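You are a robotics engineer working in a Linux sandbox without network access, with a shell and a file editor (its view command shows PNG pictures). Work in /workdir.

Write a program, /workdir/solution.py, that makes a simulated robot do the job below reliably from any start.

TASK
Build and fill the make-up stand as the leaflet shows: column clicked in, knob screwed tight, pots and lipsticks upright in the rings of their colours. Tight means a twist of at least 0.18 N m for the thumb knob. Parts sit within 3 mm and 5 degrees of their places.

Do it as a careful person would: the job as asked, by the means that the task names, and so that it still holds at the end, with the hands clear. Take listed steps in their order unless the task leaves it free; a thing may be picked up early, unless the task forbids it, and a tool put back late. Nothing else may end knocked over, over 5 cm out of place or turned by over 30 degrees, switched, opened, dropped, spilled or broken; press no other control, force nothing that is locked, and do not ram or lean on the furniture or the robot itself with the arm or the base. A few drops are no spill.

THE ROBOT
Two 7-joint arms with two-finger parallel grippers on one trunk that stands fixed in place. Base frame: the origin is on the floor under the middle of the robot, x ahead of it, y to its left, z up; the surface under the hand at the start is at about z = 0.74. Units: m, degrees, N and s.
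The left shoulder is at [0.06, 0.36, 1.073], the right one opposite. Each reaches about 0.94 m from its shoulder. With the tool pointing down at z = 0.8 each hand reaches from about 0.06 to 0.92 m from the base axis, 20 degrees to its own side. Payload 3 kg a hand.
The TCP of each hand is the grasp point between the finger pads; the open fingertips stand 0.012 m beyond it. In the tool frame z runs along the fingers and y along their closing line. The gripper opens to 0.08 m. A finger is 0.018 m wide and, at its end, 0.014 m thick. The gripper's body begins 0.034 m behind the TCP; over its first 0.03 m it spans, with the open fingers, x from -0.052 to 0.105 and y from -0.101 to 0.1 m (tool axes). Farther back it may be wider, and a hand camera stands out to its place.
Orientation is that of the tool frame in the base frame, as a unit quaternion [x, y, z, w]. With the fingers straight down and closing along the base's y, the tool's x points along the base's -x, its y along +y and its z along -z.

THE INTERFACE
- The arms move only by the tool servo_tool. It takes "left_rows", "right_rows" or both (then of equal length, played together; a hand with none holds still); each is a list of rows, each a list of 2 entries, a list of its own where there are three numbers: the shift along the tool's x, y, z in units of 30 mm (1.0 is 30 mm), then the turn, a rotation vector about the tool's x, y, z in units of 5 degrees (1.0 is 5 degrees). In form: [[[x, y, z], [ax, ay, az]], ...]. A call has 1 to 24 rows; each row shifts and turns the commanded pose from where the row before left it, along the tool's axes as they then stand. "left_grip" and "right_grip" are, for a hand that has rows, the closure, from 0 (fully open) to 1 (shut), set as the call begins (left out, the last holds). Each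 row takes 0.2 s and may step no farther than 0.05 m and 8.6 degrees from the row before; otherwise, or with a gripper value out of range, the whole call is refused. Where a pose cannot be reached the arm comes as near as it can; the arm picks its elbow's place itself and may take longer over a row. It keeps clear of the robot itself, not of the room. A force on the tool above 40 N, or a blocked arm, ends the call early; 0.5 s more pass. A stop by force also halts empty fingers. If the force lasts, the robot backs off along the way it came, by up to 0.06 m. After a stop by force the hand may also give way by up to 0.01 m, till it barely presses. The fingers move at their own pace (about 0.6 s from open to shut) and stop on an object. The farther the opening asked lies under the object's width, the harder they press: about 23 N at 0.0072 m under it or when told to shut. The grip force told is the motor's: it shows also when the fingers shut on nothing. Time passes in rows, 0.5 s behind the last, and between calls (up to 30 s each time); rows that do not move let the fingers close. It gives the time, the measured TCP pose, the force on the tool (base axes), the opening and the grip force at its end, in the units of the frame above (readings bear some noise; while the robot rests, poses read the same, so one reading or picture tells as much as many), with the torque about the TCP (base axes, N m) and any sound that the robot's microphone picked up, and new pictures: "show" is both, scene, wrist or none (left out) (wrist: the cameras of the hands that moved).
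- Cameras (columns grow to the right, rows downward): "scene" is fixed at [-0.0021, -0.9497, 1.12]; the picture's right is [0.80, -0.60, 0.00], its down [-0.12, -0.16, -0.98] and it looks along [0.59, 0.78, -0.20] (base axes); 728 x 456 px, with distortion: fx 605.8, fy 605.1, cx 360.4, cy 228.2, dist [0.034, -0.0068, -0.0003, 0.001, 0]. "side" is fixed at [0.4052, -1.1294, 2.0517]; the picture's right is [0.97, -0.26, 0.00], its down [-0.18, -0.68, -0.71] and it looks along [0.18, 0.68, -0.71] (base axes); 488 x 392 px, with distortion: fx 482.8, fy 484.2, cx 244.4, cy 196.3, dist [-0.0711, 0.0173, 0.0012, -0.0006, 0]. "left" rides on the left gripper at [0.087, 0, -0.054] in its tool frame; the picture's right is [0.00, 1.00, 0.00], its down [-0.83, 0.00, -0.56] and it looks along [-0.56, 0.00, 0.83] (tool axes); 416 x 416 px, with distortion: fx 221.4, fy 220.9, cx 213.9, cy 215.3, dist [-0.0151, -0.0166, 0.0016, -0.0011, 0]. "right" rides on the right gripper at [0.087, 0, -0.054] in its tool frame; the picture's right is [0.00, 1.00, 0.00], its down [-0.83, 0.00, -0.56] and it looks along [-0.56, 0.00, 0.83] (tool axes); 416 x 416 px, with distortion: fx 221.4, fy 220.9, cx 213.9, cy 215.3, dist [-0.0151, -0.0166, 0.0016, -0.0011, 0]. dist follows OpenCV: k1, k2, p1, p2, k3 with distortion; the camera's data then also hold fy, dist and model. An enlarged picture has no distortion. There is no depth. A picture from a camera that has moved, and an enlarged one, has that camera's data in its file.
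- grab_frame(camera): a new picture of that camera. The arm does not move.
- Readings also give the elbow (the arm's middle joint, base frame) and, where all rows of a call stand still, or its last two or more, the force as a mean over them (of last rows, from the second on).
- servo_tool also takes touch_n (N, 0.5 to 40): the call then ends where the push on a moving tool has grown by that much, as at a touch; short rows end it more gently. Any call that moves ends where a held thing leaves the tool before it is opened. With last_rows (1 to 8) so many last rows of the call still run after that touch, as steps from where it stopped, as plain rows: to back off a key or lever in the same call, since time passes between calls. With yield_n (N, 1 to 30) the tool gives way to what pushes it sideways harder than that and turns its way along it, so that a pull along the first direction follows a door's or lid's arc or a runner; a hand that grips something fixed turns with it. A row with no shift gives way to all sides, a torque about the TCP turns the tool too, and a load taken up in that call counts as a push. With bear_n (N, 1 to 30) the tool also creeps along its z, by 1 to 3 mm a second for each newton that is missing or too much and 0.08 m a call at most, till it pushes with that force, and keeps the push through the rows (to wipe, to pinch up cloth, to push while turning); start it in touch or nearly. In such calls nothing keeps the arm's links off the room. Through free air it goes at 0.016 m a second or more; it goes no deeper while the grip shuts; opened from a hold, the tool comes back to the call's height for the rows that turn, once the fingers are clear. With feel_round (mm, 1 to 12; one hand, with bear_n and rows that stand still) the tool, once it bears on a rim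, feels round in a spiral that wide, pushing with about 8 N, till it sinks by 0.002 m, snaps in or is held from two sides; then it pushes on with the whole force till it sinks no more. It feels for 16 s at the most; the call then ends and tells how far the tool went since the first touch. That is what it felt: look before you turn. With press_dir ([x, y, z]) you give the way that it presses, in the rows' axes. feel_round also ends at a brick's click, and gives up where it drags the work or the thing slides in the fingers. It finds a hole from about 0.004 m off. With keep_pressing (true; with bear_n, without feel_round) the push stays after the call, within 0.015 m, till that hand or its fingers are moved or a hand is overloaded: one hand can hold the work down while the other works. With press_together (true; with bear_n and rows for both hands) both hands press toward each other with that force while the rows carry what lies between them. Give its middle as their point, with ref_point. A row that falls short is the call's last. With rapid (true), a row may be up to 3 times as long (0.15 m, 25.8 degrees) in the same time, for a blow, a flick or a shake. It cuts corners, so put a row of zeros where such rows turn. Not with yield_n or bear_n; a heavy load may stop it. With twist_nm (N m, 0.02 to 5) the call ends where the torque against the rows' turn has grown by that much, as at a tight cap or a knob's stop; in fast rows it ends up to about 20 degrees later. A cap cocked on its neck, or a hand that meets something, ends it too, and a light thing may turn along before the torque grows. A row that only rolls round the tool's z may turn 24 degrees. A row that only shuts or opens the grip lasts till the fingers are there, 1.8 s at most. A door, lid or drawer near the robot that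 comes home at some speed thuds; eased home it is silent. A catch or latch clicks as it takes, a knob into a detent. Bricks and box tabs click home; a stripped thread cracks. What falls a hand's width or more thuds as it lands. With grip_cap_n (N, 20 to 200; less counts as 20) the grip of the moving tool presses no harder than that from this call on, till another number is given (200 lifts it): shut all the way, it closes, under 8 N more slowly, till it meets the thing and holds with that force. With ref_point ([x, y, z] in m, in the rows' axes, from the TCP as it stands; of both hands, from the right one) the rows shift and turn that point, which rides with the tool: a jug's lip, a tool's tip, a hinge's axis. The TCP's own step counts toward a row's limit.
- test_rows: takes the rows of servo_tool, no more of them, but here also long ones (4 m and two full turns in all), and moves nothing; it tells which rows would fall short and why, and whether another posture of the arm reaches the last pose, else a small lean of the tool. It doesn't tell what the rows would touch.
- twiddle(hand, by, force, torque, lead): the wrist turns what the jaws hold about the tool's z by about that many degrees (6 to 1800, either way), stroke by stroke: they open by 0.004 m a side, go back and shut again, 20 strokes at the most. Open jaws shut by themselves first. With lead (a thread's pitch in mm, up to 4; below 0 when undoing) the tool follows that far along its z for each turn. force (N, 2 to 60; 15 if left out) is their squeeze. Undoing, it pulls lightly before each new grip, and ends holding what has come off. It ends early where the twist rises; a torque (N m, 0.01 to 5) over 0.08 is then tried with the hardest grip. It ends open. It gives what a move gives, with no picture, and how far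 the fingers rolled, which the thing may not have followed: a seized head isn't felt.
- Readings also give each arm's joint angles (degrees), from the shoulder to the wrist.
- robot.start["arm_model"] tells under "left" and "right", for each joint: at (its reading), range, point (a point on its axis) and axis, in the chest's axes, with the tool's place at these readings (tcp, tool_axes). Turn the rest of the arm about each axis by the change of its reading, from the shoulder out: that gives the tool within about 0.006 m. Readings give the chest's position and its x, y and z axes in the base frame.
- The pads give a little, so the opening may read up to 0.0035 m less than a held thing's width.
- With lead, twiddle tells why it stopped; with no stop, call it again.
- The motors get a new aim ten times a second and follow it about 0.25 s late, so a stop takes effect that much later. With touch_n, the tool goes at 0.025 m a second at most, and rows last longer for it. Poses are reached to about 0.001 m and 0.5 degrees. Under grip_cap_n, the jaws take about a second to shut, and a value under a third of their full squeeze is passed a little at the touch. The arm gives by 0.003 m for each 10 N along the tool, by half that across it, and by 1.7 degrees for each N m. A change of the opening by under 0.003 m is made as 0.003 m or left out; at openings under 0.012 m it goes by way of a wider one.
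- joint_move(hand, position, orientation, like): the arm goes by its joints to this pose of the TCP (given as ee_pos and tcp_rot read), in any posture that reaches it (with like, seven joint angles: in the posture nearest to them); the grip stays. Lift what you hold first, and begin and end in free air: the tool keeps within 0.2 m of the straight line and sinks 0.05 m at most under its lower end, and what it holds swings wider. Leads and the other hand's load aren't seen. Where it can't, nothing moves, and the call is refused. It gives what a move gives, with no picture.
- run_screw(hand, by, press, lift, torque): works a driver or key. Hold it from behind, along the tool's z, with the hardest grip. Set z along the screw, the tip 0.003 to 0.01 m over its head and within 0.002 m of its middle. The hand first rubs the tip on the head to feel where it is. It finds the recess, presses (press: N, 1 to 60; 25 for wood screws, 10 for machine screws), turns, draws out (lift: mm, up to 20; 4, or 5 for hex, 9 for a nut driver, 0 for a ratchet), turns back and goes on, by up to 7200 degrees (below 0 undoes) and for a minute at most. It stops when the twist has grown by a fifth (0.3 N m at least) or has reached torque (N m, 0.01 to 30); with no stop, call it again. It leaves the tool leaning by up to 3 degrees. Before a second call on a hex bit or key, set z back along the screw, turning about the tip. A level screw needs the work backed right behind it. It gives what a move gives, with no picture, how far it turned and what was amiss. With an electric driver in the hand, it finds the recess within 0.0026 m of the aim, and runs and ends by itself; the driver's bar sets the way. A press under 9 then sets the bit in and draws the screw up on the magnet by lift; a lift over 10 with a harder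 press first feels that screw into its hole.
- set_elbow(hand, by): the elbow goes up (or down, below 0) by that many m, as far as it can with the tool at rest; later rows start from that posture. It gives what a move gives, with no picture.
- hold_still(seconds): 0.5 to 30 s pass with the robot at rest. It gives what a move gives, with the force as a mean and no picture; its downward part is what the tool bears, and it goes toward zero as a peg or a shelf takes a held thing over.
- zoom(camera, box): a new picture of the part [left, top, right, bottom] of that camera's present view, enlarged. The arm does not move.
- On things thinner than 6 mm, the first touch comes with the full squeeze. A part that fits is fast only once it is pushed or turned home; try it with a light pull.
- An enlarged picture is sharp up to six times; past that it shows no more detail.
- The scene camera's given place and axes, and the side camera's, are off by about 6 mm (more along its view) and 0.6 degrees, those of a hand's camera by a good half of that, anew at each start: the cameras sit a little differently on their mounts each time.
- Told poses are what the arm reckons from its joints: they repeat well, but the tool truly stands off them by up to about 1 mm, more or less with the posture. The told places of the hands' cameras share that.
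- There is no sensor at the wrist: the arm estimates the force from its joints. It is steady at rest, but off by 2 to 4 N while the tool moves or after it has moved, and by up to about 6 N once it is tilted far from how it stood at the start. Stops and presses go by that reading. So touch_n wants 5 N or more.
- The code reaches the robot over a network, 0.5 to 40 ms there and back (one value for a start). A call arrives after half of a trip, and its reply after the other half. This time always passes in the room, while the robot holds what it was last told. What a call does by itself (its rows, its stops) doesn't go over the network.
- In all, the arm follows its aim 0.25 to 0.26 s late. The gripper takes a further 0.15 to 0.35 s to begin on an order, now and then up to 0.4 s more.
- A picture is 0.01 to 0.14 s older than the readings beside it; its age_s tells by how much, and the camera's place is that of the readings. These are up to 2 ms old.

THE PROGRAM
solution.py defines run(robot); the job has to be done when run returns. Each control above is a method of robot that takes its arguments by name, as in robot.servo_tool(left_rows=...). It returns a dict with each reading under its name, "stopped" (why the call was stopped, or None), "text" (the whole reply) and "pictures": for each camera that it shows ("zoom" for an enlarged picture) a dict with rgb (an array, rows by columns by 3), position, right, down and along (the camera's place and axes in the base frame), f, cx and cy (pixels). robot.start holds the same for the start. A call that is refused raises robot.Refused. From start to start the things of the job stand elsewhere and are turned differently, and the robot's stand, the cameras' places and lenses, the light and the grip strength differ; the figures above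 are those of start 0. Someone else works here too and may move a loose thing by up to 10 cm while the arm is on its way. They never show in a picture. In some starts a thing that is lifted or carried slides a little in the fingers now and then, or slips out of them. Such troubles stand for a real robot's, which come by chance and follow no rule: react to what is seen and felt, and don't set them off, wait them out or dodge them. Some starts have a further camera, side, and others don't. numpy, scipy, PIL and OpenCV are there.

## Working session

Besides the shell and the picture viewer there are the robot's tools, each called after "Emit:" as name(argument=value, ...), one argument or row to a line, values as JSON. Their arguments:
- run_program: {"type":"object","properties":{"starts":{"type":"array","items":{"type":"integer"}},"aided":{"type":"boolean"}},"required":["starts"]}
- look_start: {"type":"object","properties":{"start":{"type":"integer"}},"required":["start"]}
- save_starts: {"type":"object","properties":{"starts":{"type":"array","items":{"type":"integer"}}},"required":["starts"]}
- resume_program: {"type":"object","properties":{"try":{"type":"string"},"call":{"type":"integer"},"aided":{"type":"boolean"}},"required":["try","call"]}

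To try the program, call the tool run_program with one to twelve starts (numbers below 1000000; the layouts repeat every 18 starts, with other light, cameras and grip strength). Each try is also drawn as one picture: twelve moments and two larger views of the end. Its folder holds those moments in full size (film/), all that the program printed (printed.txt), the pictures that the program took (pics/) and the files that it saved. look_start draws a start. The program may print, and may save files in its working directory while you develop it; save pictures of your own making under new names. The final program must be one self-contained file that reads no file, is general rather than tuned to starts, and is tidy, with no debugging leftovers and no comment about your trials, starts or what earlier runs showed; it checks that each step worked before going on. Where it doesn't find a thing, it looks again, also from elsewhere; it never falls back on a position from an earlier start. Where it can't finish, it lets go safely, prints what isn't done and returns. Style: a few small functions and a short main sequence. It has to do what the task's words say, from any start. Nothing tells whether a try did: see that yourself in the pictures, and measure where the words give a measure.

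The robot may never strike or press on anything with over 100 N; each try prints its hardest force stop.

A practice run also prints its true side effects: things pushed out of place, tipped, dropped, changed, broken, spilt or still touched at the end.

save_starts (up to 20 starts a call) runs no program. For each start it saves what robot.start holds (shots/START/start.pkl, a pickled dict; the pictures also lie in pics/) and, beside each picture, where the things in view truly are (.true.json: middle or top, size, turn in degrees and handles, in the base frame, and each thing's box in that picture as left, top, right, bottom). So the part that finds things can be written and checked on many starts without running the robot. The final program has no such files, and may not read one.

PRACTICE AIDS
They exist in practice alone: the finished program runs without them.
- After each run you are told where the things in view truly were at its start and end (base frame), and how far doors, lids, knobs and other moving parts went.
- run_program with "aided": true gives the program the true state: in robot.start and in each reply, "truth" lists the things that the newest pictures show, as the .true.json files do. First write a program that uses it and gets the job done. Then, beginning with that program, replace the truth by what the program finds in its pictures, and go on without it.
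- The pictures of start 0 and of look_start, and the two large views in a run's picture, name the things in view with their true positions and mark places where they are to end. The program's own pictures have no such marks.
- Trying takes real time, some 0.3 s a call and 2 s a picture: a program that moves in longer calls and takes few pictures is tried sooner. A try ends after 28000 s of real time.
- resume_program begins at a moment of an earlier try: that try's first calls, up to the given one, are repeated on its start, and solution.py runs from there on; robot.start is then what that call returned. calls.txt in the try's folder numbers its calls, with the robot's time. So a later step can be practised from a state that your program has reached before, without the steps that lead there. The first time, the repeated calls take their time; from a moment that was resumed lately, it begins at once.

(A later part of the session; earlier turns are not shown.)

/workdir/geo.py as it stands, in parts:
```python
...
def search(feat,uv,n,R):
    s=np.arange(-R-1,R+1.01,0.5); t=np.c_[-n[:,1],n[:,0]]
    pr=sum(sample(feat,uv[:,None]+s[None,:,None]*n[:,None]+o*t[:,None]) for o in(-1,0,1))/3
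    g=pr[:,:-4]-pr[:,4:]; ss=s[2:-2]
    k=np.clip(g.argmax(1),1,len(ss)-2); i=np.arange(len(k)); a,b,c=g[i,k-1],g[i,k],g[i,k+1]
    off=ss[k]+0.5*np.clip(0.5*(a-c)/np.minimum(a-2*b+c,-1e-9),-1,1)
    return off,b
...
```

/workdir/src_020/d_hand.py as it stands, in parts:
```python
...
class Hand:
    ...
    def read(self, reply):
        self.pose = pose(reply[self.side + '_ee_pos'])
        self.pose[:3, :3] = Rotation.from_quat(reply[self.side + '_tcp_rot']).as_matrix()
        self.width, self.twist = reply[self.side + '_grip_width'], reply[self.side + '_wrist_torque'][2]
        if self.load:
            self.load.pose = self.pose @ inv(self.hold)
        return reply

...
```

```bash
cd /workdir && python3 - <<'E'
import glob,re
for d in sorted(glob.glob('runs/020_*')):
    try: L=open(d+'/log.txt').read().split('\n')
    except: continue
    out=[]; cur=None
    for l in L:
        if 'GRASP' in l:
            cur=[] if 'divider' in l else None
            if cur is not None: out.append((re.search(r'tilt (\d+)',l).group(1),cur))
        elif cur is not None:
            m=re.match(r'\[\d+\] lower (\S+)',l)
            if m: cur.append('%.0f'%float(m.group(1)))
            if 'seat' in l and 'survey' not in l: cur.append('S')
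            if 'TROUBLE' in l: cur.append('T')
    print(d[-3:]); 
    for t,c in out: print('   t'+t,' '.join(c[1:]))
E
```

```text
127
   t0 -0 0 7 -0 S
   t0 T
   t15 0 12 11 0 S
   t15 -0 51 6 5 S T
   t3 -0 0 -3 -2 S S T
   t15 T T T T T
   t2 -0 0 17 17 17 21 21 21 T 5 T
129
   t0 -1 -1 0 0 S
   t0 0 4 11 -1 S
   t0 0 50 26 24 24 25 24 24 T -4
   t15 1 0 17 20 13 14 16 16 0 0 20 24 21 22 22 21 -0 1 22 19 17 19 19 19 T -2
   t28 0 0 13 25 24 23 21 15 -0 -0 21 21 24 24 20 20 -0 1 16 16 24 24 23 20 T -0
   t0 -0 11 15 23 24 15 25 17 -1 4 20 26 25 13 19 19 -0 2 22 24 27 22 20 20 T 1
   t0 -0 -0 -4 -3 S
   t0 -0 20 19 25 22 26 24 18 T 4
   t0 3 3 3 T 4
   t0 1 -0 12 2 S
130
   t0 1 -0 -2 -2 S
   t0 -0 1 18 19 14 17 18 18 -0 0 22 24 24 24 22 17 1 1 14 20 25 24 14 14 T 3
   t15 1 53 8 8 0 43 27 27 28 27 27 25 0 T 10
   t0 0 0 18 21 23 17 22 18 1 0 1 0 S
   t0 -1 25 21 17 24 22 24 17 -1 -0 13 24 15 20 24 17 -1 -0 24 15 24 22 20 20 T 3
   t28 0 1 9 9 0 1 5 5 0 0 5 5 T -1
   t0 -0 -0 3 1 S S T
   t15 0 51 -1 -1 S
132
133
   t0 1 0 -0 -2 -2 S
   t0 0 52 12 23 -4 -3 S
   t0 -1 -1 14 20 18 17 17 17 0 1 14 23 17 21 23 16 0 -1 15 20 22 23 17 17 T 0
   t15 0 0 -1 -1 S
   t0 
   t0 1 37 1 1 S
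135
   t0 4 0 49 26 29 28 25 26 25 0 45 39 39 39 38 39 38 T -4
   t15 4 4 4 T -4
   t0 -0 50 24 25 26 24 25 25 0 23 22 24 22 23 22 21 -0 37 32 34 34 34 34 33 T -4
   t28 0 0 21 24 24 19 23 20 0 -1 23 15 23 19 19 19 1 -0 13 22 24 25 20 18 T -2
   t0 0 -0 11 11 T -1
   t15 1 50 -6 -3 S
   t15 8 5 5 T -4
   t0 -0 -0 0 0 S
   t0 0 0 0 21 24 21 24 25 24 0 0 13 25 19 24 26 26 T 26
   t15 T 22
   t28 
136
   t0 -0 -0 2 2 S
   t0 -0 -1 6 1 S
   t0 -1 2 12 5 -1 4 9 1 S
   t0 0 -0 14 23 16 13 18 18 -0 1 -2 -2 S
138
140
143
   t0 -1 3 -2 -2 S
   t0 -0 42 14 23 22 24 16 16 -0 15 17 17 18 17 18 17 -0 24 35 25 26 25 25 24 T -4
   t15 1 50 -5 -6 S
   t15 T -1
   t1 0 0 1 1 S
   t0 -0 34 26 12 12 0 20 20 21 20 24 21 20 0 24 26 26 26 25 26 26 T -4
   t24 0 -0 20 23 20 22 23 23 -0 -0 22 22 22 24 24 24 -0 0 23 23 23 24 24 24 T 12
   t1 -0 16 25 18 22 24 24 24 -0 16 16 24 22 24 24 24 -1 12 18 23 26 22 24 25 T 16
   t0 2
   t90 10 11 12 T 0
   t3 -1 4 -2 -2 S
   t15 T
   t0 
   t0 T
   t0 0
   t90 -0 52 30 31 30 32 31 30 15 16 T 0
   t0 1
   t90 
```

```bash
cd /workdir && ls && wc -l src/*.py && cat src/a_geometry.py src/b_parts.py
```

```text
__pycache__
all4.sh
build.sh
c1.py
c2.py
cal.py
devlib.py
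dv.py
fc.npy
full.py
geo.py
hook.py
m1.npy
m1.py
m10.py
m2.py
m3.py
m4.py
m5.py
m6.py
m7.py
m8.py
m9.py
mont.py
mounts.pkl
ortho.py
pics
runs
shots
sol.py
solution.py
src
src_018
src_020
st.py
start0
t1.py
t10.py
t11.py
t12.py
t13.py
t14.py
t15.py
t16.py
t17.py
t18.py
t19.py
t2.py
t20.py
t21.py
t22.py
t23.py
t24.py
t3.py
t4.py
t5.py
t6.py
t7.py
t8.py
t9.py
tr.py
truth.py
v
  115 src/a_geometry.py
  179 src/b_parts.py
  237 src/c_vision.py
  247 src/d_hand.py
  274 src/e_scene.py
  243 src/f_job.py
 1295 total
"""Builds and fills the make-up stand: column, pots, dividers, deck, knob, lipsticks.

Every part is a set of coloured convex solids. The same solids serve to find the part in
the hand cameras' pictures, to measure its pose by its outline, and to keep the hand clear.
Lengths are in metres, except in the part drawings, which are in millimetres.
"""
from collections import Counter
from contextlib import suppress
from dataclasses import dataclass, field, replace
from functools import cache
from itertools import product

import cv2
import numpy as np
from numpy.linalg import inv, norm
from scipy.ndimage import maximum_filter
from scipy.spatial import ConvexHull, KDTree
from scipy.spatial.transform import Rotation

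MM = 0.001
TABLE, TRAY = 0.740, 0.747
OPEN = 0.08
SEEN = 0.3                                         # the least share of an outline that counts as seen


class Trouble(Exception):
    """A step did not work; the scene has to be looked at again."""


# ---------------------------------------------------------------- geometry

def pose(at=(0, 0, 0), yaw=0, pitch=0, roll=0):
    T = np.eye(4)
    T[:3, :3] = Rotation.from_euler('ZYX', [yaw, pitch, roll], degrees=True).as_matrix()
    T[:3, 3] = at
    return T


def apply(T, points):
    return points @ T[:3, :3].T + T[:3, 3]


def spun(count):
    return np.array([pose(yaw=360 * k / count) for k in range(count)])


def raised(T, by):
    return pose((0, 0, by)) @ T


def heading(v):
    return np.degrees(np.arctan2(v[..., 1], v[..., 0]))


def polar(radius, angle, z=0):
    return np.array([radius * np.cos(np.radians(angle)), radius * np.sin(np.radians(angle)), z])


def turn_of(T):
    return Rotation.from_matrix(T[:3, :3]).as_rotvec(degrees=True)


def unit(v):
    return v / (norm(v, axis=-1, keepdims=True) + 1e-12)


def wrapped(angle):
    return (angle + 180) % 360 - 180


def between(start, end, share):
    """A pose on the straight line and the shortest turn."""
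    T = pose(start[:3, 3] * (1 - share) + end[:3, 3] * share)
    T[:3, :3] = start[:3, :3] @ Rotation.from_rotvec(share * turn_of(inv(start) @ end), degrees=True).as_matrix()
    return T


def steps_between(start, end, step, turn=5):
    count = int(max(norm(end[:3, 3] - start[:3, 3]) / step, norm(turn_of(inv(start) @ end)) / turn)) + 1
    return [between(start, end, k / count) for k in range(1, count + 1)]


def box(xs, ys, zs):
    return np.array(list(product(xs, ys, zs))) * MM


def lathe(*profile, at=(0, 0, 0), sides=40):
    return np.array([polar(r, a * 360 / sides, z) + at for r, z in profile for a in range(sides)]) * MM


def slab(x, y, bevel, *heights):
    return np.vstack([box((-x + dx, x - dx), (-y + dy, y - dy), heights)
                      for dx, dy in ((bevel, 0), (0, bevel))])


class Solid:
    """A convex shape of one colour. Flat and hollow ones hide nothing."""

    def __init__(self, corners, colour=None, hides=True):
        self.corners, self.colour, self.planes = corners, colour, None
        if hides:
            self.planes = np.unique(ConvexHull(corners).equations.round(6), axis=0)

    def depth_outside(self, points):
        return (points @ self.planes[:, :3].T + self.planes[:, 3]).max(-1)

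    def blocks(self, eye, points):
        """Which of the lines of sight from the eye to the points pass through the solid."""
        start = self.planes[:, :3] @ eye + self.planes[:, 3] + 0.2 * MM
        slope = (points - eye) @ self.planes[:, :3].T + 1e-12
        enter = np.where(slope < 0, -start / slope, 0).max(1)
        leave = np.where(slope > 0, -start / slope, 1).min(1)
        return enter < np.minimum(leave, 0.995)


# ---------------------------------------------------------------- the parts

@dataclass(eq=False)
class Kind:
    name: str
    solids: list
    likes: np.ndarray = None                       # turns after which it is just the same
    rests: list = field(default_factory=list)      # poses in which it can stand or lie at z = 0
    core: list = field(default_factory=list)       # (points, colour): where it shows that colour
    halo: list = field(default_factory=list)       # (points, colour): where that colour has ended
    grips: list = field(default_factory=list)
    twins: list = field(default_factory=list)      # other poses with nearly the same outline
    mark: np.ndarray = None                        # rows of points across what tells its ends apart

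    def middle(self):
        corners = np.vstack([s.corners for s in self.solids])
        return (corners.min(0) + corners.max(0)) / 2

    def has_heading(self, T):
        """Whether a turn about the vertical makes a difference to the part in that pose."""
        return len(self.likes) < 24 or abs(T[2, 2]) < 0.9


@dataclass(eq=False)
class Thing:
    kind: Kind
    pose: np.ndarray

    def corners(self):
        return apply(self.pose, np.vstack([s.corners for s in self.kind.solids]))

    def middle(self):
        return apply(self.pose, self.kind.middle())


class Grip:
    """A hold at height z on a part. With a positive pitch the hand leans away from its camera.

    back takes the part out to the fingertips. A skew grip squares the part up as it closes.
    A rough grip only serves to bring the part to a better place.
    """

    def __init__(self, z, width, cost, pitch=0, back=0, spin=0, x=0, y=0, roll=0, skew=0, rough=False):
        self.hold, self.approach = (pose(yaw=spin) @ pose(np.array([x, y, z]) * MM, roll=roll + turn)
                                    @ pose(pitch=180 + pitch) @ pose((0, 0, -back * MM)) for turn in (0, skew))
        self.width, self.cost, self.rough = width * MM, cost, rough
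        self.opening = min((width + 12 + 1.2 * abs(skew)) * MM, OPEN)


def lying(half_length, height):
    return pose((-half_length * MM, 0, height * MM), pitch=90)


def flipped(height):
    return pose((0, 0, height * MM), roll=180)


def stripe(radius, z, across):
    """Rows of points round a part, each reaching so far to both sides."""
    row = np.linspace(-1, 1, 9)[:, None] * across + [radius, 0, z]
    return np.array([apply(pose(yaw=a), row) for a in range(0, 360, 15)]) * MM


def can(name, colour, radius, height, solids, holds, lean, waists, mark=None):
    """A round part. holds: (depth under its top, back, cost). lean: the most pitch for fitting it.

    waists: the heights at which it can be taken when it lies or stands on its head.
    """
    halo = [np.array([polar(radius + 6, a + turn, z) for turn in (-25, 25) for z in (0, height)]) * MM
            for a in (0, 90, 180, 270)] + [lathe((radius / 2, z), sides=4) for z in (-12, height + 12)]
    core = lathe((radius - 3, 3), (radius - 3, height / 2), (radius - 3, height - 1), sides=6)
    grips = [Grip(height - depth, 2 * radius, cost + abs(pitch) / 15, pitch, back, rough=abs(pitch) > lean)
             for depth, back, cost in holds for pitch in (0, 15, -15, 30, -30, 36, 40, 45, -45)]
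    grips += [Grip(z, 2 * radius, 3 + back / 5, side * pitch, back, rough=True) for z in waists for back in (0, 5, 10)
              for side in (1, -1) for pitch in (45, 52, 70, 90, 110, 128, 135)]
    return Kind(name, solids, spun(24), [pose(), lying(height / 2, radius)], [(core, colour)], [(h, colour) for h in halo],
                grips, [flipped(height)], mark)


def tray(x, y):
    def border(inset, z, count):
        along = np.linspace(-1, 1, count)
        return np.vstack([box(along * (x - inset - 8), (inset - y, y - inset), [z]),
                          box((inset - x, x - inset), along * (y - inset - 8), [z])])
    return Kind('tray', [Solid(border(0, 9, 24), 'tray', False), Solid(border(4, 13, 24), None, False)], spun(2), [pose()],
                [(border(6, 7, 6), 'tray')], [(border(-6, 7, 6), 'tray')])


def ring_marks(rings, radius, z):
    return [(lathe((radius, z), at=at, sides=8), colour) for at, colour in rings]


BASE_RADIUS, BASE_FLOOR, RIM_TOP = 95.5, 18, 20
COLUMN_TOP, STUD_TOP, DECK_FLOOR, HUB_TOP = 86, 126, 6, 30
POT_RINGS = [(polar(57, 45 + 90 * k), ('pink', 'green')[k % 2]) for k in range(4)]
STICK_RINGS = [(polar(49, 60 * k), ('red', 'purple', 'orange')[k % 3]) for k in range(6)]

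BASE = Kind('base', [Solid(lathe((24.85, 0), (24.85, 7.4), (24, 8.2), at=at), colour, False) for at, colour in POT_RINGS]
            + [Solid(box((-12.3, 12.3), (-7.2, 7.2), [0]), 'dark', False),
               Solid(lathe((BASE_RADIUS, RIM_TOP), sides=96), 'white', False),
               Solid(lathe((BASE_RADIUS, -BASE_FLOOR), (BASE_RADIUS, 0)))],
            spun(2), [pose((0, 0, BASE_FLOOR * MM))],
            ring_marks(POT_RINGS, 23.5, 3) + [(lathe((94, 16), sides=16), 'white')],
            ring_marks(POT_RINGS, 34, 3) + [(lathe((110, RIM_TOP), sides=16), 'white')],
            [Grip(22, 3, 0, spin=a + b, y=y) for a in (0, 90) for b in (20, 45, 70) for y in (-94, 94)])

COLUMN = Kind('column', [Solid(slab(17, 17, 2, 0, COLUMN_TOP), 'plastic'),
                         Solid(slab(12, 7, 0, -10, 0), 'plastic'),
                         Solid(slab(11, 6, 0, COLUMN_TOP, 93), 'plastic'),
                         Solid(lathe((3.8, 93), (3.8, STUD_TOP - 1), (3, STUD_TOP), sides=16), 'brass')],
              spun(2), [lying(43, 17), pose((0, 0, 12 * MM))],
              [(box((-11, 11), (-11, 11), heights), 'plastic') for heights in ((6, 30), (56, 80))],
              [(apply(pose(yaw=a), box([23], (-17, 17), (10, 43, 76))), 'plastic') for a in (0, 90, 180, 270)]
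              + [(box((-17, 17), (-17, 17), [z]), 'plastic') for z in (-12, 98)],
              [Grip(78, 34, back / 3, -50, back, spin) for spin in (0, 90) for back in (0, 3)]
              + [Grip(z, 34, abs(skew) / 10 + abs(z - 43) / 20 + back / 8, pitch, back, spin, skew=skew, rough=True)
                 for z in (10, 43, 76) for back in (4, 12)
                 for pitch in (-130, -110, -90, -65, 50, 65, 90, 110, 125, 135) for spin in (0, 90)
                 for skew in (0, -15, 15, -25, 25, -35, 35)],
              [pose(yaw=a) for a in range(15, 180, 15)] + [flipped(COLUMN_TOP) @ pose(yaw=a) for a in (0, 90)],
              np.vstack([stripe(3.8, z, (0, 9, 0))[::2] for z in (106, 113, 120)]))

FACE = [box((-30, -10, 10, 30), [0], [z]) for z in (15, 40, 60)]
DIVIDER = Kind('divider', [Solid(slab(40, 2, 0, 0, 70), 'wood'), Solid(slab(40, 2, 0, 70), 'wood', False)],
               np.vstack([spun(2), spun(2) @ flipped(70)]), [pose((0, 35 * MM, 2 * MM), roll=90), pose()],
               [(row, 'wood') for row in FACE] + [(box((-30, -15, 0, 15, 30), [0], [z]), 'edge') for z in (0, 70)]
               + [(box([x], [0], (15, 30, 45, 60)), 'edge') for x in (-40, 40)],
               [],
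               [Grip(63, 4, abs(pitch) / 10 + cost, pitch, x=x) for x, cost in ((-27, 0), (27, 1), (3, 4))
                for pitch in (0, 15, -15, 28)]
               + [Grip(35, 70, abs(pitch) / 10 + abs(x) / 20, pitch, 11.5 + abs(pitch) / 6, x=x, roll=roll, rough=True)
                  for roll in (90, -90) for x in (0, 22, -22) for pitch in (0, 15, -15, 30)])

DECK = Kind('deck', [Solid(lathe((13.5, DECK_FLOOR), (13.5, 22), at=at), colour) for at, colour in STICK_RINGS]
            + [Solid(lathe((68, 0), (68, DECK_FLOOR))), Solid(lathe((16, DECK_FLOOR), (16, HUB_TOP))),
               Solid(lathe((68, DECK_FLOOR), sides=96), 'white', False),
               Solid(lathe((16, HUB_TOP)), 'white', False), Solid(lathe((4.5, HUB_TOP)), 'dark', False)],
            spun(2), [pose()], ring_marks(STICK_RINGS, 12, 20), ring_marks(STICK_RINGS, 22, 20),
            [Grip(25, 32, abs(pitch) / 10, pitch, spin=spin) for spin in (0, 60, 120) for pitch in (0, 10, -10, 20)])

KNOB = can('knob', 'brass', 15, 34, [Solid(lathe((10.5, 0), (10.5, 16)), 'brass'),
                                     Solid(lathe((15.2, 16), (15.2, 31), (12, 34)), 'brass'),
                                     Solid(lathe((12, 34)), 'brass', False)], [(8, 0, 0)], 0, (20, 25))

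POTS = {colour: can(colour + ' pot', colour, 21, 36, [Solid(lathe((20, 0), (20.7, 0.8), (20.7, 35.2), (20, 36)), colour)],
                    [(7, 0, 0), (6, 5, 1), (6, 9, 3)], 30, (10, 26), stripe(20.7, 25, (0, 0, 5))) for colour in ('pink', 'green')}

STICKS = {colour: can(colour + ' lipstick', colour, 10, 72, [Solid(lathe((9, 0), (9.8, 0.8), (9.8, 70.5), (8.3, 72)), colour)],
                      [(12, 0, 0), (7, 3, 1)], 30, (14, 36, 58), stripe(9.8, 25, (0, 0, 7))) for colour in ('red', 'purple', 'orange')}

TRAYS = [tray(141, 130), tray(134.5, 118)]

BOARD = np.array([(100, -210, 165), (0, -210, 0), (0, 210, 0), (100, 210, 165)]) * MM
LEAFLET = Kind('leaflet', [Solid(BOARD[k:k + 2], 'white', False) for k in range(3)]
               + [Solid(np.vstack([BOARD, box([172], (-210, 210), (0, 283))]))], spun(1), [pose()],
               [(box([10], ys, [16]), 'white') for ys in ((-195, -150), (-50, 50), (150, 195))]
               + [(box([-20], (-180, -60, 60, 180), [0]), 'wood')],
               [(box((0, 20), (-235, 235), [0]), 'white')])


@dataclass(eq=False)
class Seat:
    """Where a part belongs, in the frame of the base."""
    kind: Kind
    pose: np.ndarray
    depth: float                                   # how far above that it first meets the stand
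    play: float = 2 * MM                           # how far above it may stop under a light push


DECK_SEAT = pose((0, 0, COLUMN_TOP * MM))
STAGES = [[Seat(COLUMN, pose(), 10 * MM, 5 * MM)],
          [Seat(POTS[colour], pose(at * MM), 8 * MM) for at, colour in POT_RINGS],
          [Seat(DIVIDER, pose(polar(52 * MM, a), a), COLUMN_TOP * MM) for a in (0, 90, 180, 270)],
          [Seat(DECK, DECK_SEAT, 40 * MM)],
          [Seat(KNOB, raised(DECK_SEAT, HUB_TOP * MM), 10 * MM, 9.5 * MM)],
          [Seat(STICKS[colour], DECK_SEAT @ pose((at + [0, 0, DECK_FLOOR]) * MM), 16 * MM) for at, colour in STICK_RINGS]]
SEATS = [seat for stage in STAGES for seat in stage]
```

```bash
cd /workdir && cat src/c_vision.py src/d_hand.py
```

```text
# ---------------------------------------------------------------- seeing

ANY = (-999, 999)
COLOURS = {                                        # ranges of hue, saturation and brightness
    'green': ((85, 170), (0.30, 2), (0.08, 9)), 'pink': ((322, 368), (0.22, 0.66), (0.2, 9)),
    'red': ((345, 372), (0.68, 2), (0.1, 9)), 'orange': ((13, 30), (0.74, 2), (0.15, 9)),
    'purple': ((262, 335), (0.35, 2), (0.04, 0.7)), 'brass': ((34, 75), (0.70, 2), (0.06, 9)),
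    'wood': ((25, 46), (0.33, 0.74), (0.2, 9)), 'tray': ((80, 190), (0.09, 0.4), (0.1, 0.6)),
    'white': (ANY, (-1, 0.27), (0.52, 9)), 'shade': ((-60, 65), (-1, 0.38), (0.15, 9)),
    'dark': (ANY, ANY, (-1, 0.42)), 'black': (ANY, ANY, (-1, 0.22))}


def sample(image, uv):
    uv = uv.astype(np.float32)
    return cv2.remap(image, uv[..., 0], uv[..., 1], cv2.INTER_LINEAR, borderMode=cv2.BORDER_REPLICATE)


class View:
    """An undistorted picture with its camera's pose and the things known to stand in the way."""

    def __init__(self, picture, camera, gain, screens=()):
        self.rgb = cv2.GaussianBlur(picture['rgb'] * np.float32(gain / 255), (0, 0), 0.6)
        self.hsv = cv2.split(cv2.cvtColor(self.rgb, cv2.COLOR_RGB2HSV))
        self.f, self.middle = picture['f'], np.array([picture['cx'], picture['cy']])
        self.camera, self.screens, self.maps = camera, list(screens), {}

    def colour(self, name):
        """How well each pixel suits a colour, from 0 to 1."""
        if name == 'edge' and name not in self.maps:
            change = cv2.morphologyEx(self.rgb, cv2.MORPH_GRADIENT, np.ones((5, 5))).max(2)
            self.maps[name] = np.clip(change / (self.hsv[2] + 0.2) * 5 - 0.4, 0, 1)
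        if name == 'plastic' and name not in self.maps:
            self.maps[name] = np.maximum(self.colour('white'), self.colour('shade'))
        if name not in self.maps:
            mid = np.mean(COLOURS[name][0])
            values = (self.hsv[0] - mid + 180) % 360 - 180 + mid, self.hsv[1], self.hsv[2]
            self.maps[name] = np.prod([np.clip(np.minimum(v - low, high - v) / soft + 0.5, 0, 1) for v, (low, high), soft
                                       in zip(values, COLOURS[name], (5, 0.1, 0.1))], axis=0, dtype=np.float32)
        return self.maps[name]

    def balance(self):
        """The gains that make the white things neutral and give the table its usual brightness."""
        bright = np.median(self.hsv[2][self.colour('wood') > 0.5])
        white = np.median(self.rgb[(self.hsv[1] < 0.27) & (self.hsv[2] > bright)], axis=0)
        gains = (white[0] / white) ** 0.7
        return gains * 0.64 / bright if np.isfinite(gains).all() else 1.0

    def project(self, points):
        local = apply(inv(self.camera), points)
        depth = np.maximum(local[..., 2], 1e-3)
        return local[..., :2] / depth[..., None] * self.f + self.middle, depth

    def sees(self, points, others, thing=None, solid=None):
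        """Which points are in the picture and not hidden, except by that solid of that thing."""
        uv = self.project(points)[0]
        seen = ((uv > 3) & (uv < np.array(self.rgb.shape[1::-1]) - 4)).all(-1)
        for other in others + self.screens if seen.any() else []:
            back = inv(other.pose)
            eye, local = apply(back, self.camera[:3, 3]), apply(back, points)
            for s in other.kind.solids:
                if s.planes is not None and not (s is solid and other is thing):
                    seen &= ~s.blocks(eye, local)
        return seen

    def outline(self, thing, solid, others):
        """Visible points of a solid's outline, with their outward normals in the picture."""
        corners = apply(thing.pose, solid.corners)
        uv = self.project(corners)[0]
        if len(corners) == 2:
            a, b = np.array([0]), np.array([1])
        else:
            a = cv2.convexHull(uv.astype(np.float32), returnPoints=False)[:, 0]
            b = np.roll(a, -1)
        sides = uv[b] - uv[a]
        length = norm(sides, axis=1) + 1e-9
        ends = np.cumsum(length)
        along = np.arange(1, ends[-1], max(3, ends[-1] / 150))
        k = np.searchsorted(ends, along)
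        share = ((ends[k] - along) / length[k])[:, None]
        points = corners[a[k]] * share + corners[b[k]] * (1 - share)
        seen = self.sees(points, others, thing, solid)
        return points[seen], (sides[k][:, ::-1] * [1, -1] / length[k, None])[seen]

    def edges(self, uv, normals, colour, reach):
        """Pixels along each normal to the edge at which the colour ends, and that edge's strength."""
        steps = np.arange(-reach - 2, reach + 2.1, 0.5)
        line = uv[:, None] + steps[:, None] * normals[:, None]
        across = (normals[:, ::-1] * [1, -1])[:, None]
        rgb, own = (sum(sample(image, line + k * across) for k in (-1, 0, 1)) / 3
                    for image in (self.rgb, self.colour(colour)))
        change = norm(rgb[:, 6:-2] - rgb[:, 2:-6], axis=2) / (norm(rgb[:, 4:-4], axis=2) + 0.2)
        inner, outer = own[:, :-8], own[:, 8:]
        gate = 0.04 + 0.16 * inner + 0.8 * np.maximum(inner - outer, 0)
        strength = np.minimum(change, 0.3 + 0.1 * change) * gate
        rows, best = np.arange(len(uv)), strength.argmax(1)
        window = np.clip(best[:, None] + np.arange(-2, 3), 1, change.shape[1] - 2)
        peak = window[rows, change[rows[:, None], window].argmax(1)]
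        before, top, after = (change[rows, peak + k] for k in (-1, 0, 1))
        fine = np.clip(0.5 * (before - after) / np.minimum(before - 2 * top + after, -1e-6), -1, 1)
        return steps[peak + 4] + 0.5 * fine, strength[rows, best]


def fit(group, views, shift, turn, others=(), search=6 * MM, frame=None):
    """Moves a group of things as one until their outlines lie on the edges in the views.

    shift (mm) and turn (degrees) say how far they may be off along and about the frame's axes.
    Returns the share of the visible outline that then has an edge.
    """
    frame = pose(group[0].corners().mean(0)) if frame is None else frame
    spread = np.r_[np.broadcast_to(shift, 3) * MM, np.radians(np.broadcast_to(turn, 3))]
    others = group + [o for o in others if o not in group and norm(o.pose[:2, 3] - frame[:2, 3]) < 0.15]
    prior, moved, match = np.diag(1 / np.maximum(spread, 1e-7) ** 2), np.zeros(6), 0.0
    for scale in (1, 1, 1, 0.5, 0.5, 0.25, 0.25, 0.1, 0.1, 0.1):
        H, g, hits = prior.copy(), -prior @ moved, []
        for view, (thing, solid) in product(views, [(t, s) for t in group for s in t.kind.solids if s.colour]):
            points, normals = view.outline(thing, solid, others)
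            if not len(points):
                continue
            uv, depth = view.project(points)
            pixel = depth.mean() / view.f
            reach = np.ceil(max(search * scale / pixel, 2.5))
            offset, strength = view.edges(uv, normals, solid.colour, reach)
            slope = np.c_[normals * view.f, -((uv - view.middle) * normals).sum(1)] / depth[:, None]
            slope = slope @ view.camera[:3, :3].T @ frame[:3, :3]
            J = np.c_[slope, np.cross(apply(inv(frame), points), slope)]
            noise = max(reach / 4, 0.6)
            weight = np.clip(strength / 0.1, 0, 1) / (noise ** 2 + offset ** 2) / (4 + (0.3 * MM / pixel) ** 2)
            H += J.T @ (J * weight[:, None])
            g += J.T @ (weight * offset)
            hits.append(np.clip(strength / 0.05, 0, 1) * (abs(offset) < max(1.8, 0.5 * MM / pixel)))
        if not hits:
            return 0.0
        step = np.linalg.solve(H, g)
        moved += step
        for thing in group:
            thing.pose = frame @ pose(step[:3], *np.degrees(step[:2:-1])) @ inv(frame) @ thing.pose
        match = np.concatenate(hits).mean()
    return match


def marked(thing, views, others):
    """How clearly the views show the band or stud where the thing's pose says it is."""
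    if thing.kind.mark is None:
        return 0
    rows, clarity = apply(thing.pose, thing.kind.mark), []
    outward = unit(thing.kind.mark[:, 4] * [1, 1, 0]) @ thing.pose[:3, :3].T
    for view in views:
        facing = (unit(view.camera[:3, 3] - rows[:, 4]) * outward).sum(1)
        seen = view.sees(rows[:, 4], [thing] + others) & (facing > max(0.8 * facing.max(), 0.15))
        if seen.any():
            tone = np.log(sample(view.rgb, view.project(rows[seen])[0]) + 0.05)
            clarity += list(((tone - tone[:, :1]) * (tone - tone[:, -1:])).sum(2).max(1).clip(0, 0.16) ** 0.5)
    return sum(clarity) / (len(clarity) + 1) / 0.4


def rest_fit(thing, views, others, search=6 * MM):
    """Fits a thing that keeps its lean and, nearly, its height."""
    return fit([thing], views, (4, 4, 1), (0, 0, 6 * thing.kind.has_heading(thing.pose)), others, search)


def identify(thing, views, others):
    """Fits a resting thing, also in the poses that look much the same, and keeps the best."""
    others = [o for o in others if o is not thing and norm(o.pose[:3, 3] - thing.pose[:3, 3]) < 0.15]
    trials = [Thing(thing.kind, T) for T in thing.pose @ np.array([pose()] + thing.kind.twins)
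              if abs(T[2, :3]).max() > abs(thing.pose[2, :3]).max() - 0.01]
    matches = [rest_fit(trial, views, others) for trial in trials]
    merits = [match + marked(trial, views, others) - 0.25 * (trial.pose[2, 2] < -0.5) + 0.04 * (trial is trials[0])
              for match, trial in zip(matches, trials)]
    thing.pose = trials[np.argmax(merits)].pose
    return matches[np.argmax(merits)]


class Survey:
    """The table seen from above, merged from several views into maps of colour at any height."""
    CELL, PAD = 2 * MM, 125
    GRID = np.stack(np.meshgrid(np.arange(0.46, 1.08, CELL), np.arange(-0.58, 0.82, CELL), indexing='ij'), -1)

    def __init__(self, views):
        self.views, self.layers, self.open = views, {}, []
        for view in views:
            mask = np.zeros(view.rgb.shape[:2], np.float32)
            mask[2:-2, 2:-2] = 1
            for screen in view.screens:
                for solid in screen.kind.solids:
                    uv = view.project(apply(screen.pose, solid.corners))[0]
                    cv2.fillConvexPoly(mask, cv2.convexHull(uv.astype(np.int32)), 0)
            self.open.append(mask)
        wood = (self.average(pose((0, 0, TABLE)), np.zeros((1, 3)), 'wood') > 0.5).astype(np.uint8)
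        patches = cv2.findContours(cv2.morphologyEx(wood, cv2.MORPH_OPEN, np.ones((4, 4))),
                                   cv2.RETR_EXTERNAL, cv2.CHAIN_APPROX_SIMPLE)[0]
        self.table = cv2.fillConvexPoly(wood * 0, cv2.convexHull(max(patches, key=cv2.contourArea)), 1)

    @classmethod
    def cells(cls, points):
        indices = ((points[..., :2] - cls.GRID[0, 0]) / cls.CELL).round().astype(int)
        return tuple(np.moveaxis(indices.clip(0, np.array(cls.GRID.shape[:2]) - 1), -1, 0))

    def layer(self, colour, z):
        """For each cell, how well the views agree that this colour is there at this height."""
        key = colour, round(z / (3 * MM))
        if key not in self.layers:
            cells = np.array([[0, self.CELL, self.GRID[0, 0, 0]], [self.CELL, 0, self.GRID[0, 0, 1]],
                              [0, 0, key[1] * 3 * MM], [0, 0, 1]])
            total, count = 0, 0.2
            for view, mask in zip(self.views, self.open):
                K = np.array([[view.f, 0, view.middle[0]], [0, view.f, view.middle[1]], [0, 0, 1]])
                warped = cv2.warpPerspective(np.dstack([view.colour(colour) * mask, mask]), K @ inv(view.camera)[:3] @ cells,
                                             self.GRID.shape[1::-1], flags=cv2.INTER_LINEAR | cv2.WARP_INVERSE_MAP)
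                total, count = total + warped[..., 0], count + warped[..., 1]
            self.layers[key] = np.pad(total / count, self.PAD)
        return self.layers[key]

    def average(self, T, points, colour):
        rows, columns = self.GRID.shape[:2]
        total = np.zeros((rows, columns), np.float32)
        for x, y, z in apply(T, points):
            i, j = self.PAD + round(x / self.CELL), self.PAD + round(y / self.CELL)
            total += self.layer(colour, z)[i:i + rows, j:j + columns]
        return total / len(points)

    def score(self, kind, T):
        core = np.prod([self.average(T, *marks) + 0.02 for marks in kind.core], axis=0) ** (1 / len(kind.core))
        beside = [self.average(T, points, colour) for points, colour in kind.halo
                  if len(kind.rests) == 1 or abs(T[2, :3] @ unit(points.mean(0) - kind.middle())) < 0.9]
        return core * (1 - np.max([0 * core] + beside, axis=0)) * self.table

    def guesses(self, kind, rest, count):
        """The likeliest poses of a kind of part that rests in that way and at that height, with their scores."""
        poses = [pose(yaw=yaw) @ rest for yaw in (range(-90, 90, 6) if kind.has_heading(rest) else [0])]
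        scores = np.array([self.score(kind, T) for T in poses])
        best = scores.max(0)
        for _ in range(count):
            i, j = np.unravel_index(best.argmax(), best.shape)
            yield best[i, j], pose((*self.GRID[i, j], 0)) @ poses[scores[:, i, j].argmax()]
            best[norm(self.GRID - self.GRID[i, j], axis=-1) < 0.015] = -1


# ---------------------------------------------------------------- the hands

DOWN = pose(pitch=180)
MOUNT = pose((0.087, 0, -0.0535), pitch=-34.2) @ pose(yaw=90)
HOVER = 0.08
WRIST_REACH, WRIST_TURN, WRIST_RADIUS = 0.7165, 150, 0.055


def hand_boxes(width):
    """The hand's bulk as ranges of x, y and z in mm. Each box has a twin at negative y."""
    y = width / MM / 2
    return np.array([[(-9, 9), (y, y + 14), (-8, 12)], [(-10, 10), (y + 6, y + 21), (-16, -8)],
                     [(-11, 11), (y + 6, y + 27), (-35, -16)], [(-21, 21), (0, 102), (-104, -35)],
                     [(-52, -21), (0, 18), (-82, -39)], [(70, 105), (0, 14), (-82, -45)],
                     [(21, 70), (0, 6), (-104, -74)], [(-48, 48), (0, 80), (-260, -104)]])


@cache
def hand_points(width):
    return np.vstack([box(x, np.linspace(*y, 3) * side, z) for x, y, z in hand_boxes(width) for side in (1, -1)])


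def pad_edges(width):
    edges = np.array([[(8.5, 10.3, 7.5), (8.5, 10.3, -4.7)], [(7.5, 8.85, -5.7), (-7.5, 8.85, -5.7)],
                      [(7.5, 3.8, 11), (7.5, 8.8, 11)], [(-8.5, 7.8, -5.7), (-8.5, 2.8, -5.7)]]) * MM
    edges[..., 1] += width / 2
    return Kind('pads', [Solid(e, 'black', False) for e in [*edges, *(edges * [1, -1, 1])[:, ::-1]]])


def standoff(tool):
    """Where a hand can rise and sink freely: with one finger under the part, that is farther back."""
    return tool @ pose((0, 0, -0.03 * (abs(tool[2, 1]) > 0.8)))


class Hand:
    def __init__(self, robot, side, scene):
        self.robot, self.side, self.scene = robot, side, scene
        self.sign = 1 if side == 'left' else -1
        self.shoulder = np.array([0.06, 0.36 * self.sign, 1.073])
        self.mount, self.gain, self.sounds = MOUNT, 1.0, ''
        self.load, self.hold = None, None          # what it holds, and the tool's pose in that
        self.origin, self.held_width = None, 0     # the load's pose and the opening when it took hold
        self.read(robot.start)

    def read(self, reply):
        self.pose = pose(reply[self.side + '_ee_pos'])
        self.pose[:3, :3] = Rotation.from_quat(reply[self.side + '_tcp_rot']).as_matrix()
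        self.width, self.twist = reply[self.side + '_grip_width'], reply[self.side + '_wrist_torque'][2]
        if self.load:
            self.load.pose = self.pose @ inv(self.hold)
        return reply

    def wrist(self, tools):
        """For tool poses, the wrist's offset from the shoulder and the forearm's direction, with the elbow up."""
        z = tools[..., :3, 2]
        flange = tools[..., :3, 3] - 0.207 * z - self.shoulder
        forearm = flange * [1, 1, 0]
        for _ in range(4):
            wrist = flange - 0.088 * unit(forearm - (forearm * z).sum(-1, keepdims=True) * z)
            reach = norm(wrist, axis=-1)
            slope = (np.arcsin(wrist[..., 2] / reach) - np.radians(12.1)
                     - np.arccos(np.minimum((reach ** 2 + 0.0476) / (0.7856 * reach), 1)))[..., None]
            forearm = unit(wrist * [1, 1, 0]) * np.cos(slope) + np.sin(slope) * [0, 0, 1]
        return wrist, forearm

    def reach(self, tools):
        return norm(self.wrist(tools)[0], axis=-1)

    def balls(self, tools):
        """For tool poses, the middles of some balls that fill the wrist and the forearm."""
        wrist, forearm = self.wrist(tools)
        across = 0.075 * unit(np.cross(forearm, tools[..., :3, 2]))
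        return self.shoulder + np.stack([wrist + across, wrist - across] + [wrist - k * forearm for k in (0, 0.08, 0.16)], -2)

    def yaw(self, tools):
        """For tool poses, the middle of the hand's range about the vertical, and its turn from there."""
        R = tools @ DOWN
        middle = heading(tools[..., :3, 3] - self.shoulder) - 45 * self.sign
        return middle, wrapped(np.degrees(np.arctan2(R[..., 1, 0] - R[..., 0, 1], R[..., 0, 0] + R[..., 1, 1])) - middle)

    def strain(self, tools):
        """How awkward tool poses are for this arm; infinite where it can't take them."""
        reach, turn = self.reach(tools), abs(self.yaw(tools)[1])
        cost = (np.maximum(reach - 0.69, 0) / 0.01) ** 2 + np.maximum(turn - 120, 0) / 20
        steep, on_edge = tools[..., 2, 2] < -0.55, abs(tools[..., 2, 1]) > 0.95
        return np.where((reach < WRIST_REACH) & (turn < np.where(steep, WRIST_TURN, 28 * on_edge)), cost, np.inf)

    def within_reach(self, tool):
        while self.reach(tool) > WRIST_REACH:
            tool = pose(2 * MM * unit((self.shoulder - tool[:3, 3]) * [1, 1, 0])) @ tool
        return tool

    def follow(self, poses, **options):
        """Plays a list of close poses. Returns why it stopped early, or None."""
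        steps = [inv(a) @ b for a, b in zip([self.pose] + poses, poses)]
        rows = [[(T[:3, 3] / 0.03).tolist(), (turn_of(T) / 5).tolist()] for T in steps]
        for k in range(0, len(rows), 24):
            reply = self.read(self.robot.servo_tool(**{self.side + '_rows': rows[k:k + 24]}, **options))
            self.sounds += reply['text'] if self.load else ''
            if reply['stopped']:
                return reply['stopped']
        return None

    def move(self, goal, step=0.02, **options):
        return self.follow(steps_between(self.pose, goal, step), **options)

    def settle(self, goal):
        """Goes to a near pose as exactly as the arm can."""
        for _ in range(3):
            stopped = self.move(goal, 0.01)
            self.check_load()
            if stopped:
                raise Trouble(f'the {self.side} hand met something')
            if norm(self.pose[:3, 3] - goal[:3, 3]) < 0.3 * MM:
                break

    def lower(self, goal, beyond=4 * MM, force=7, slowly=5 * MM):
        """Goes down to the goal and a little beyond, until it touches. Returns the height left."""
        if self.pose[2, 3] < goal[2, 3] + slowly + MM or not self.move(raised(goal, slowly), 4 * MM, touch_n=force):
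            self.move(raised(goal, -beyond), 1.3 * MM, touch_n=force)
        return self.pose[2, 3] - goal[2, 3]

    def lift(self, by=HOVER):
        self.follow(steps_between(self.pose, raised(self.pose, by / 4), 5 * MM)
                    + steps_between(raised(self.pose, by / 4), raised(self.pose, by), 0.015))

    def set_width(self, width):
        self.follow([self.pose] * 3, **{self.side + '_grip': float(np.clip(1 - width / OPEN, 0, 1))})

    def route(self, goal):
        """Poses from here to the goal. The last joint stays inside its range, and a load keeps its lean."""
        start, end = (np.r_[T[:3, 3], sum(self.yaw(T))] for T in (self.pose, goal))
        first, last = (inv(pose(place[:3], place[3])) @ T for place, T in ((start, self.pose), (end, goal)))
        turn = abs(end[3] - start[3]) + norm(turn_of(inv(first) @ last))
        shares = np.linspace(0, 1, 2 + int(max(norm(end[:3] - start[:3]) / 0.03, turn / 7.5)))
        places = start + shares[:, None] * (end - start)
        return np.array([self.within_reach(pose(p[:3], p[3]) @ between(first, last, s)) for p, s in zip(places, shares)])

    def travel(self, goal):
        """Goes up, across over all that stands in the way, and down."""
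        route = self.route(goal)
        needs = maximum_filter(route[:, 2, 3] + self.scene.obstacles(self.load).rise(self, route), 3)
        route[:, 2, 3] = np.minimum(np.maximum.accumulate(needs), np.maximum.accumulate(needs[::-1])[::-1])
        corners = [self.pose, *route, goal]
        stopped = self.follow([T for a, b in zip(corners, corners[1:]) for T in steps_between(a, b, 0.035, 8)])
        self.check_load()
        if stopped or norm(self.pose[:3, 3] - goal[:3, 3]) > 0.015:
            raise Trouble(f'the {self.side} hand did not get there')

    def park(self):
        rest = pose((0.45, 0.46 * self.sign, 1.08)) @ DOWN
        if norm(self.pose - rest) > 0.05:
            self.travel(rest)

    def check_load(self):
        if self.load and self.width < self.held_width - 2 * MM:
            name, self.load = self.load.kind.name, None
            raise Trouble(f'the {name} has slipped out of the fingers')

    def release(self):
        self.load = None
        self.set_width(self.width + 12 * MM)
        self.move(standoff(self.pose), 5 * MM)
        self.lift()

    def let_go(self):
        """Puts back what the hand still holds, and withdraws it upward."""
        self.follow([self.pose])
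        with suppress(Trouble):
            self.check_load()
            if self.load:
                self.travel(raised(self.origin @ self.hold, 0.03))
        if self.load:
            self.lower(raised(self.pose, self.origin[2, 3] - self.load.pose[2, 3]))
        if self.pose[2, 3] < TABLE + 0.24:
            self.release()
        self.load = None

    def sink(self, goal):
        """Lowers the held part into a hole, feeling round where it catches. Returns whether it is down."""
        for _ in range(3):
            if self.lower(goal, slowly=0.05) < 2 * MM:
                return True
            self.check_load()
            self.follow([self.pose] * 2, bear_n=8, feel_round=4, press_dir=(-self.pose[2, :3]).tolist())
            goal = raised(self.pose, goal[2, 3] - self.pose[2, 3])
        return self.pose[2, 3] - goal[2, 3] < 2 * MM

    def click(self):
        for force in (15, 26, 34, 34):
            self.lower(self.pose, 12 * MM, force)
            if 'snap' in self.sounds:
                return
        raise Trouble('the column does not click in')

    def screw(self, height):
        """Runs the held knob down its thread, to that height of the tool, and makes sure it is tight."""
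        self.load = None
        for _ in range(5):
            if self.read(self.robot.twiddle(hand=self.side, by=1080, force=20, torque=0.25, lead=1.25))['stopped']:
                break
        self.set_width(0)
        slack = self.twist
        for _ in range(20):
            self.follow([self.pose @ pose(yaw=2)] * 4)
            if self.twist - slack > 0.28 and self.pose[2, 3] < height + 2.5 * MM:
                return
        raise Trouble('the knob does not get tight')

    def zoom(self, points=None):
        """A picture that frames the points, or a wide one."""
        frame = [28, 0, 388, 360]
        if points is not None:
            local = apply(inv(self.pose @ self.mount), points)
            uv = (local[:, :2] / np.maximum(local[:, 2:], 0.02) * 221 + 211).clip(0, 416)
            half = np.clip(np.ptp(uv, axis=0).max() / 2 * 1.12 + 12, 35, 208)
            middle = ((uv.min(0) + uv.max(0)) / 2).clip(half, 416 - half)
            frame = [*(middle - half).tolist(), *(middle + half).tolist()]
        return self.robot.zoom(camera=self.side, box=frame)['pictures']['zoom']

    def look(self, points=None):
        bulk = [Solid(box(x, np.array(y) * side, z)) for x, y, z in hand_boxes(self.width)[:3] for side in (1, -1)]
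        bulk.append(Solid(box((-21, 21), (-102, 102), (-50, -35))))
        return View(self.zoom(points), self.pose @ self.mount, self.gain, [Thing(Kind('hand', bulk), self.pose)])

    def calibrate(self):
        """Finds how the camera truly sits on the hand, from the finger pads in its picture."""
        pads = Thing(pad_edges(self.width), pose())
        views = [View(self.zoom(apply(self.pose, box((-12, 12), (34 * side, 58 * side), (-10, 14)))), MOUNT, 1.0)
                 for side in (1, -1)]
        fit([pads], views, 4, 0.05, search=7 * MM)
        if fit([pads], views, 4, 0.5, search=1 * MM, frame=MOUNT) > 0.7:
            self.mount = inv(pads.pose) @ MOUNT

    def survey(self, count):
        """Three wide views of this hand's half of the table, from other places at each count."""
        views, (dx, dy) = [], ((0, 0), (0.05, -0.04), (-0.05, -0.08))[count % 3]
        self.set_width(OPEN)
        for x, y in ((0.66, 0.06), (0.72, 0.25), (0.68, 0.42)):
            self.travel(pose((x + dx, y * self.sign + 0.05 + dy, 1.05)) @ DOWN)
            if not views:
                self.gain = self.gain * self.look().balance()
            views.append(self.look())
        self.park()
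        return views
```

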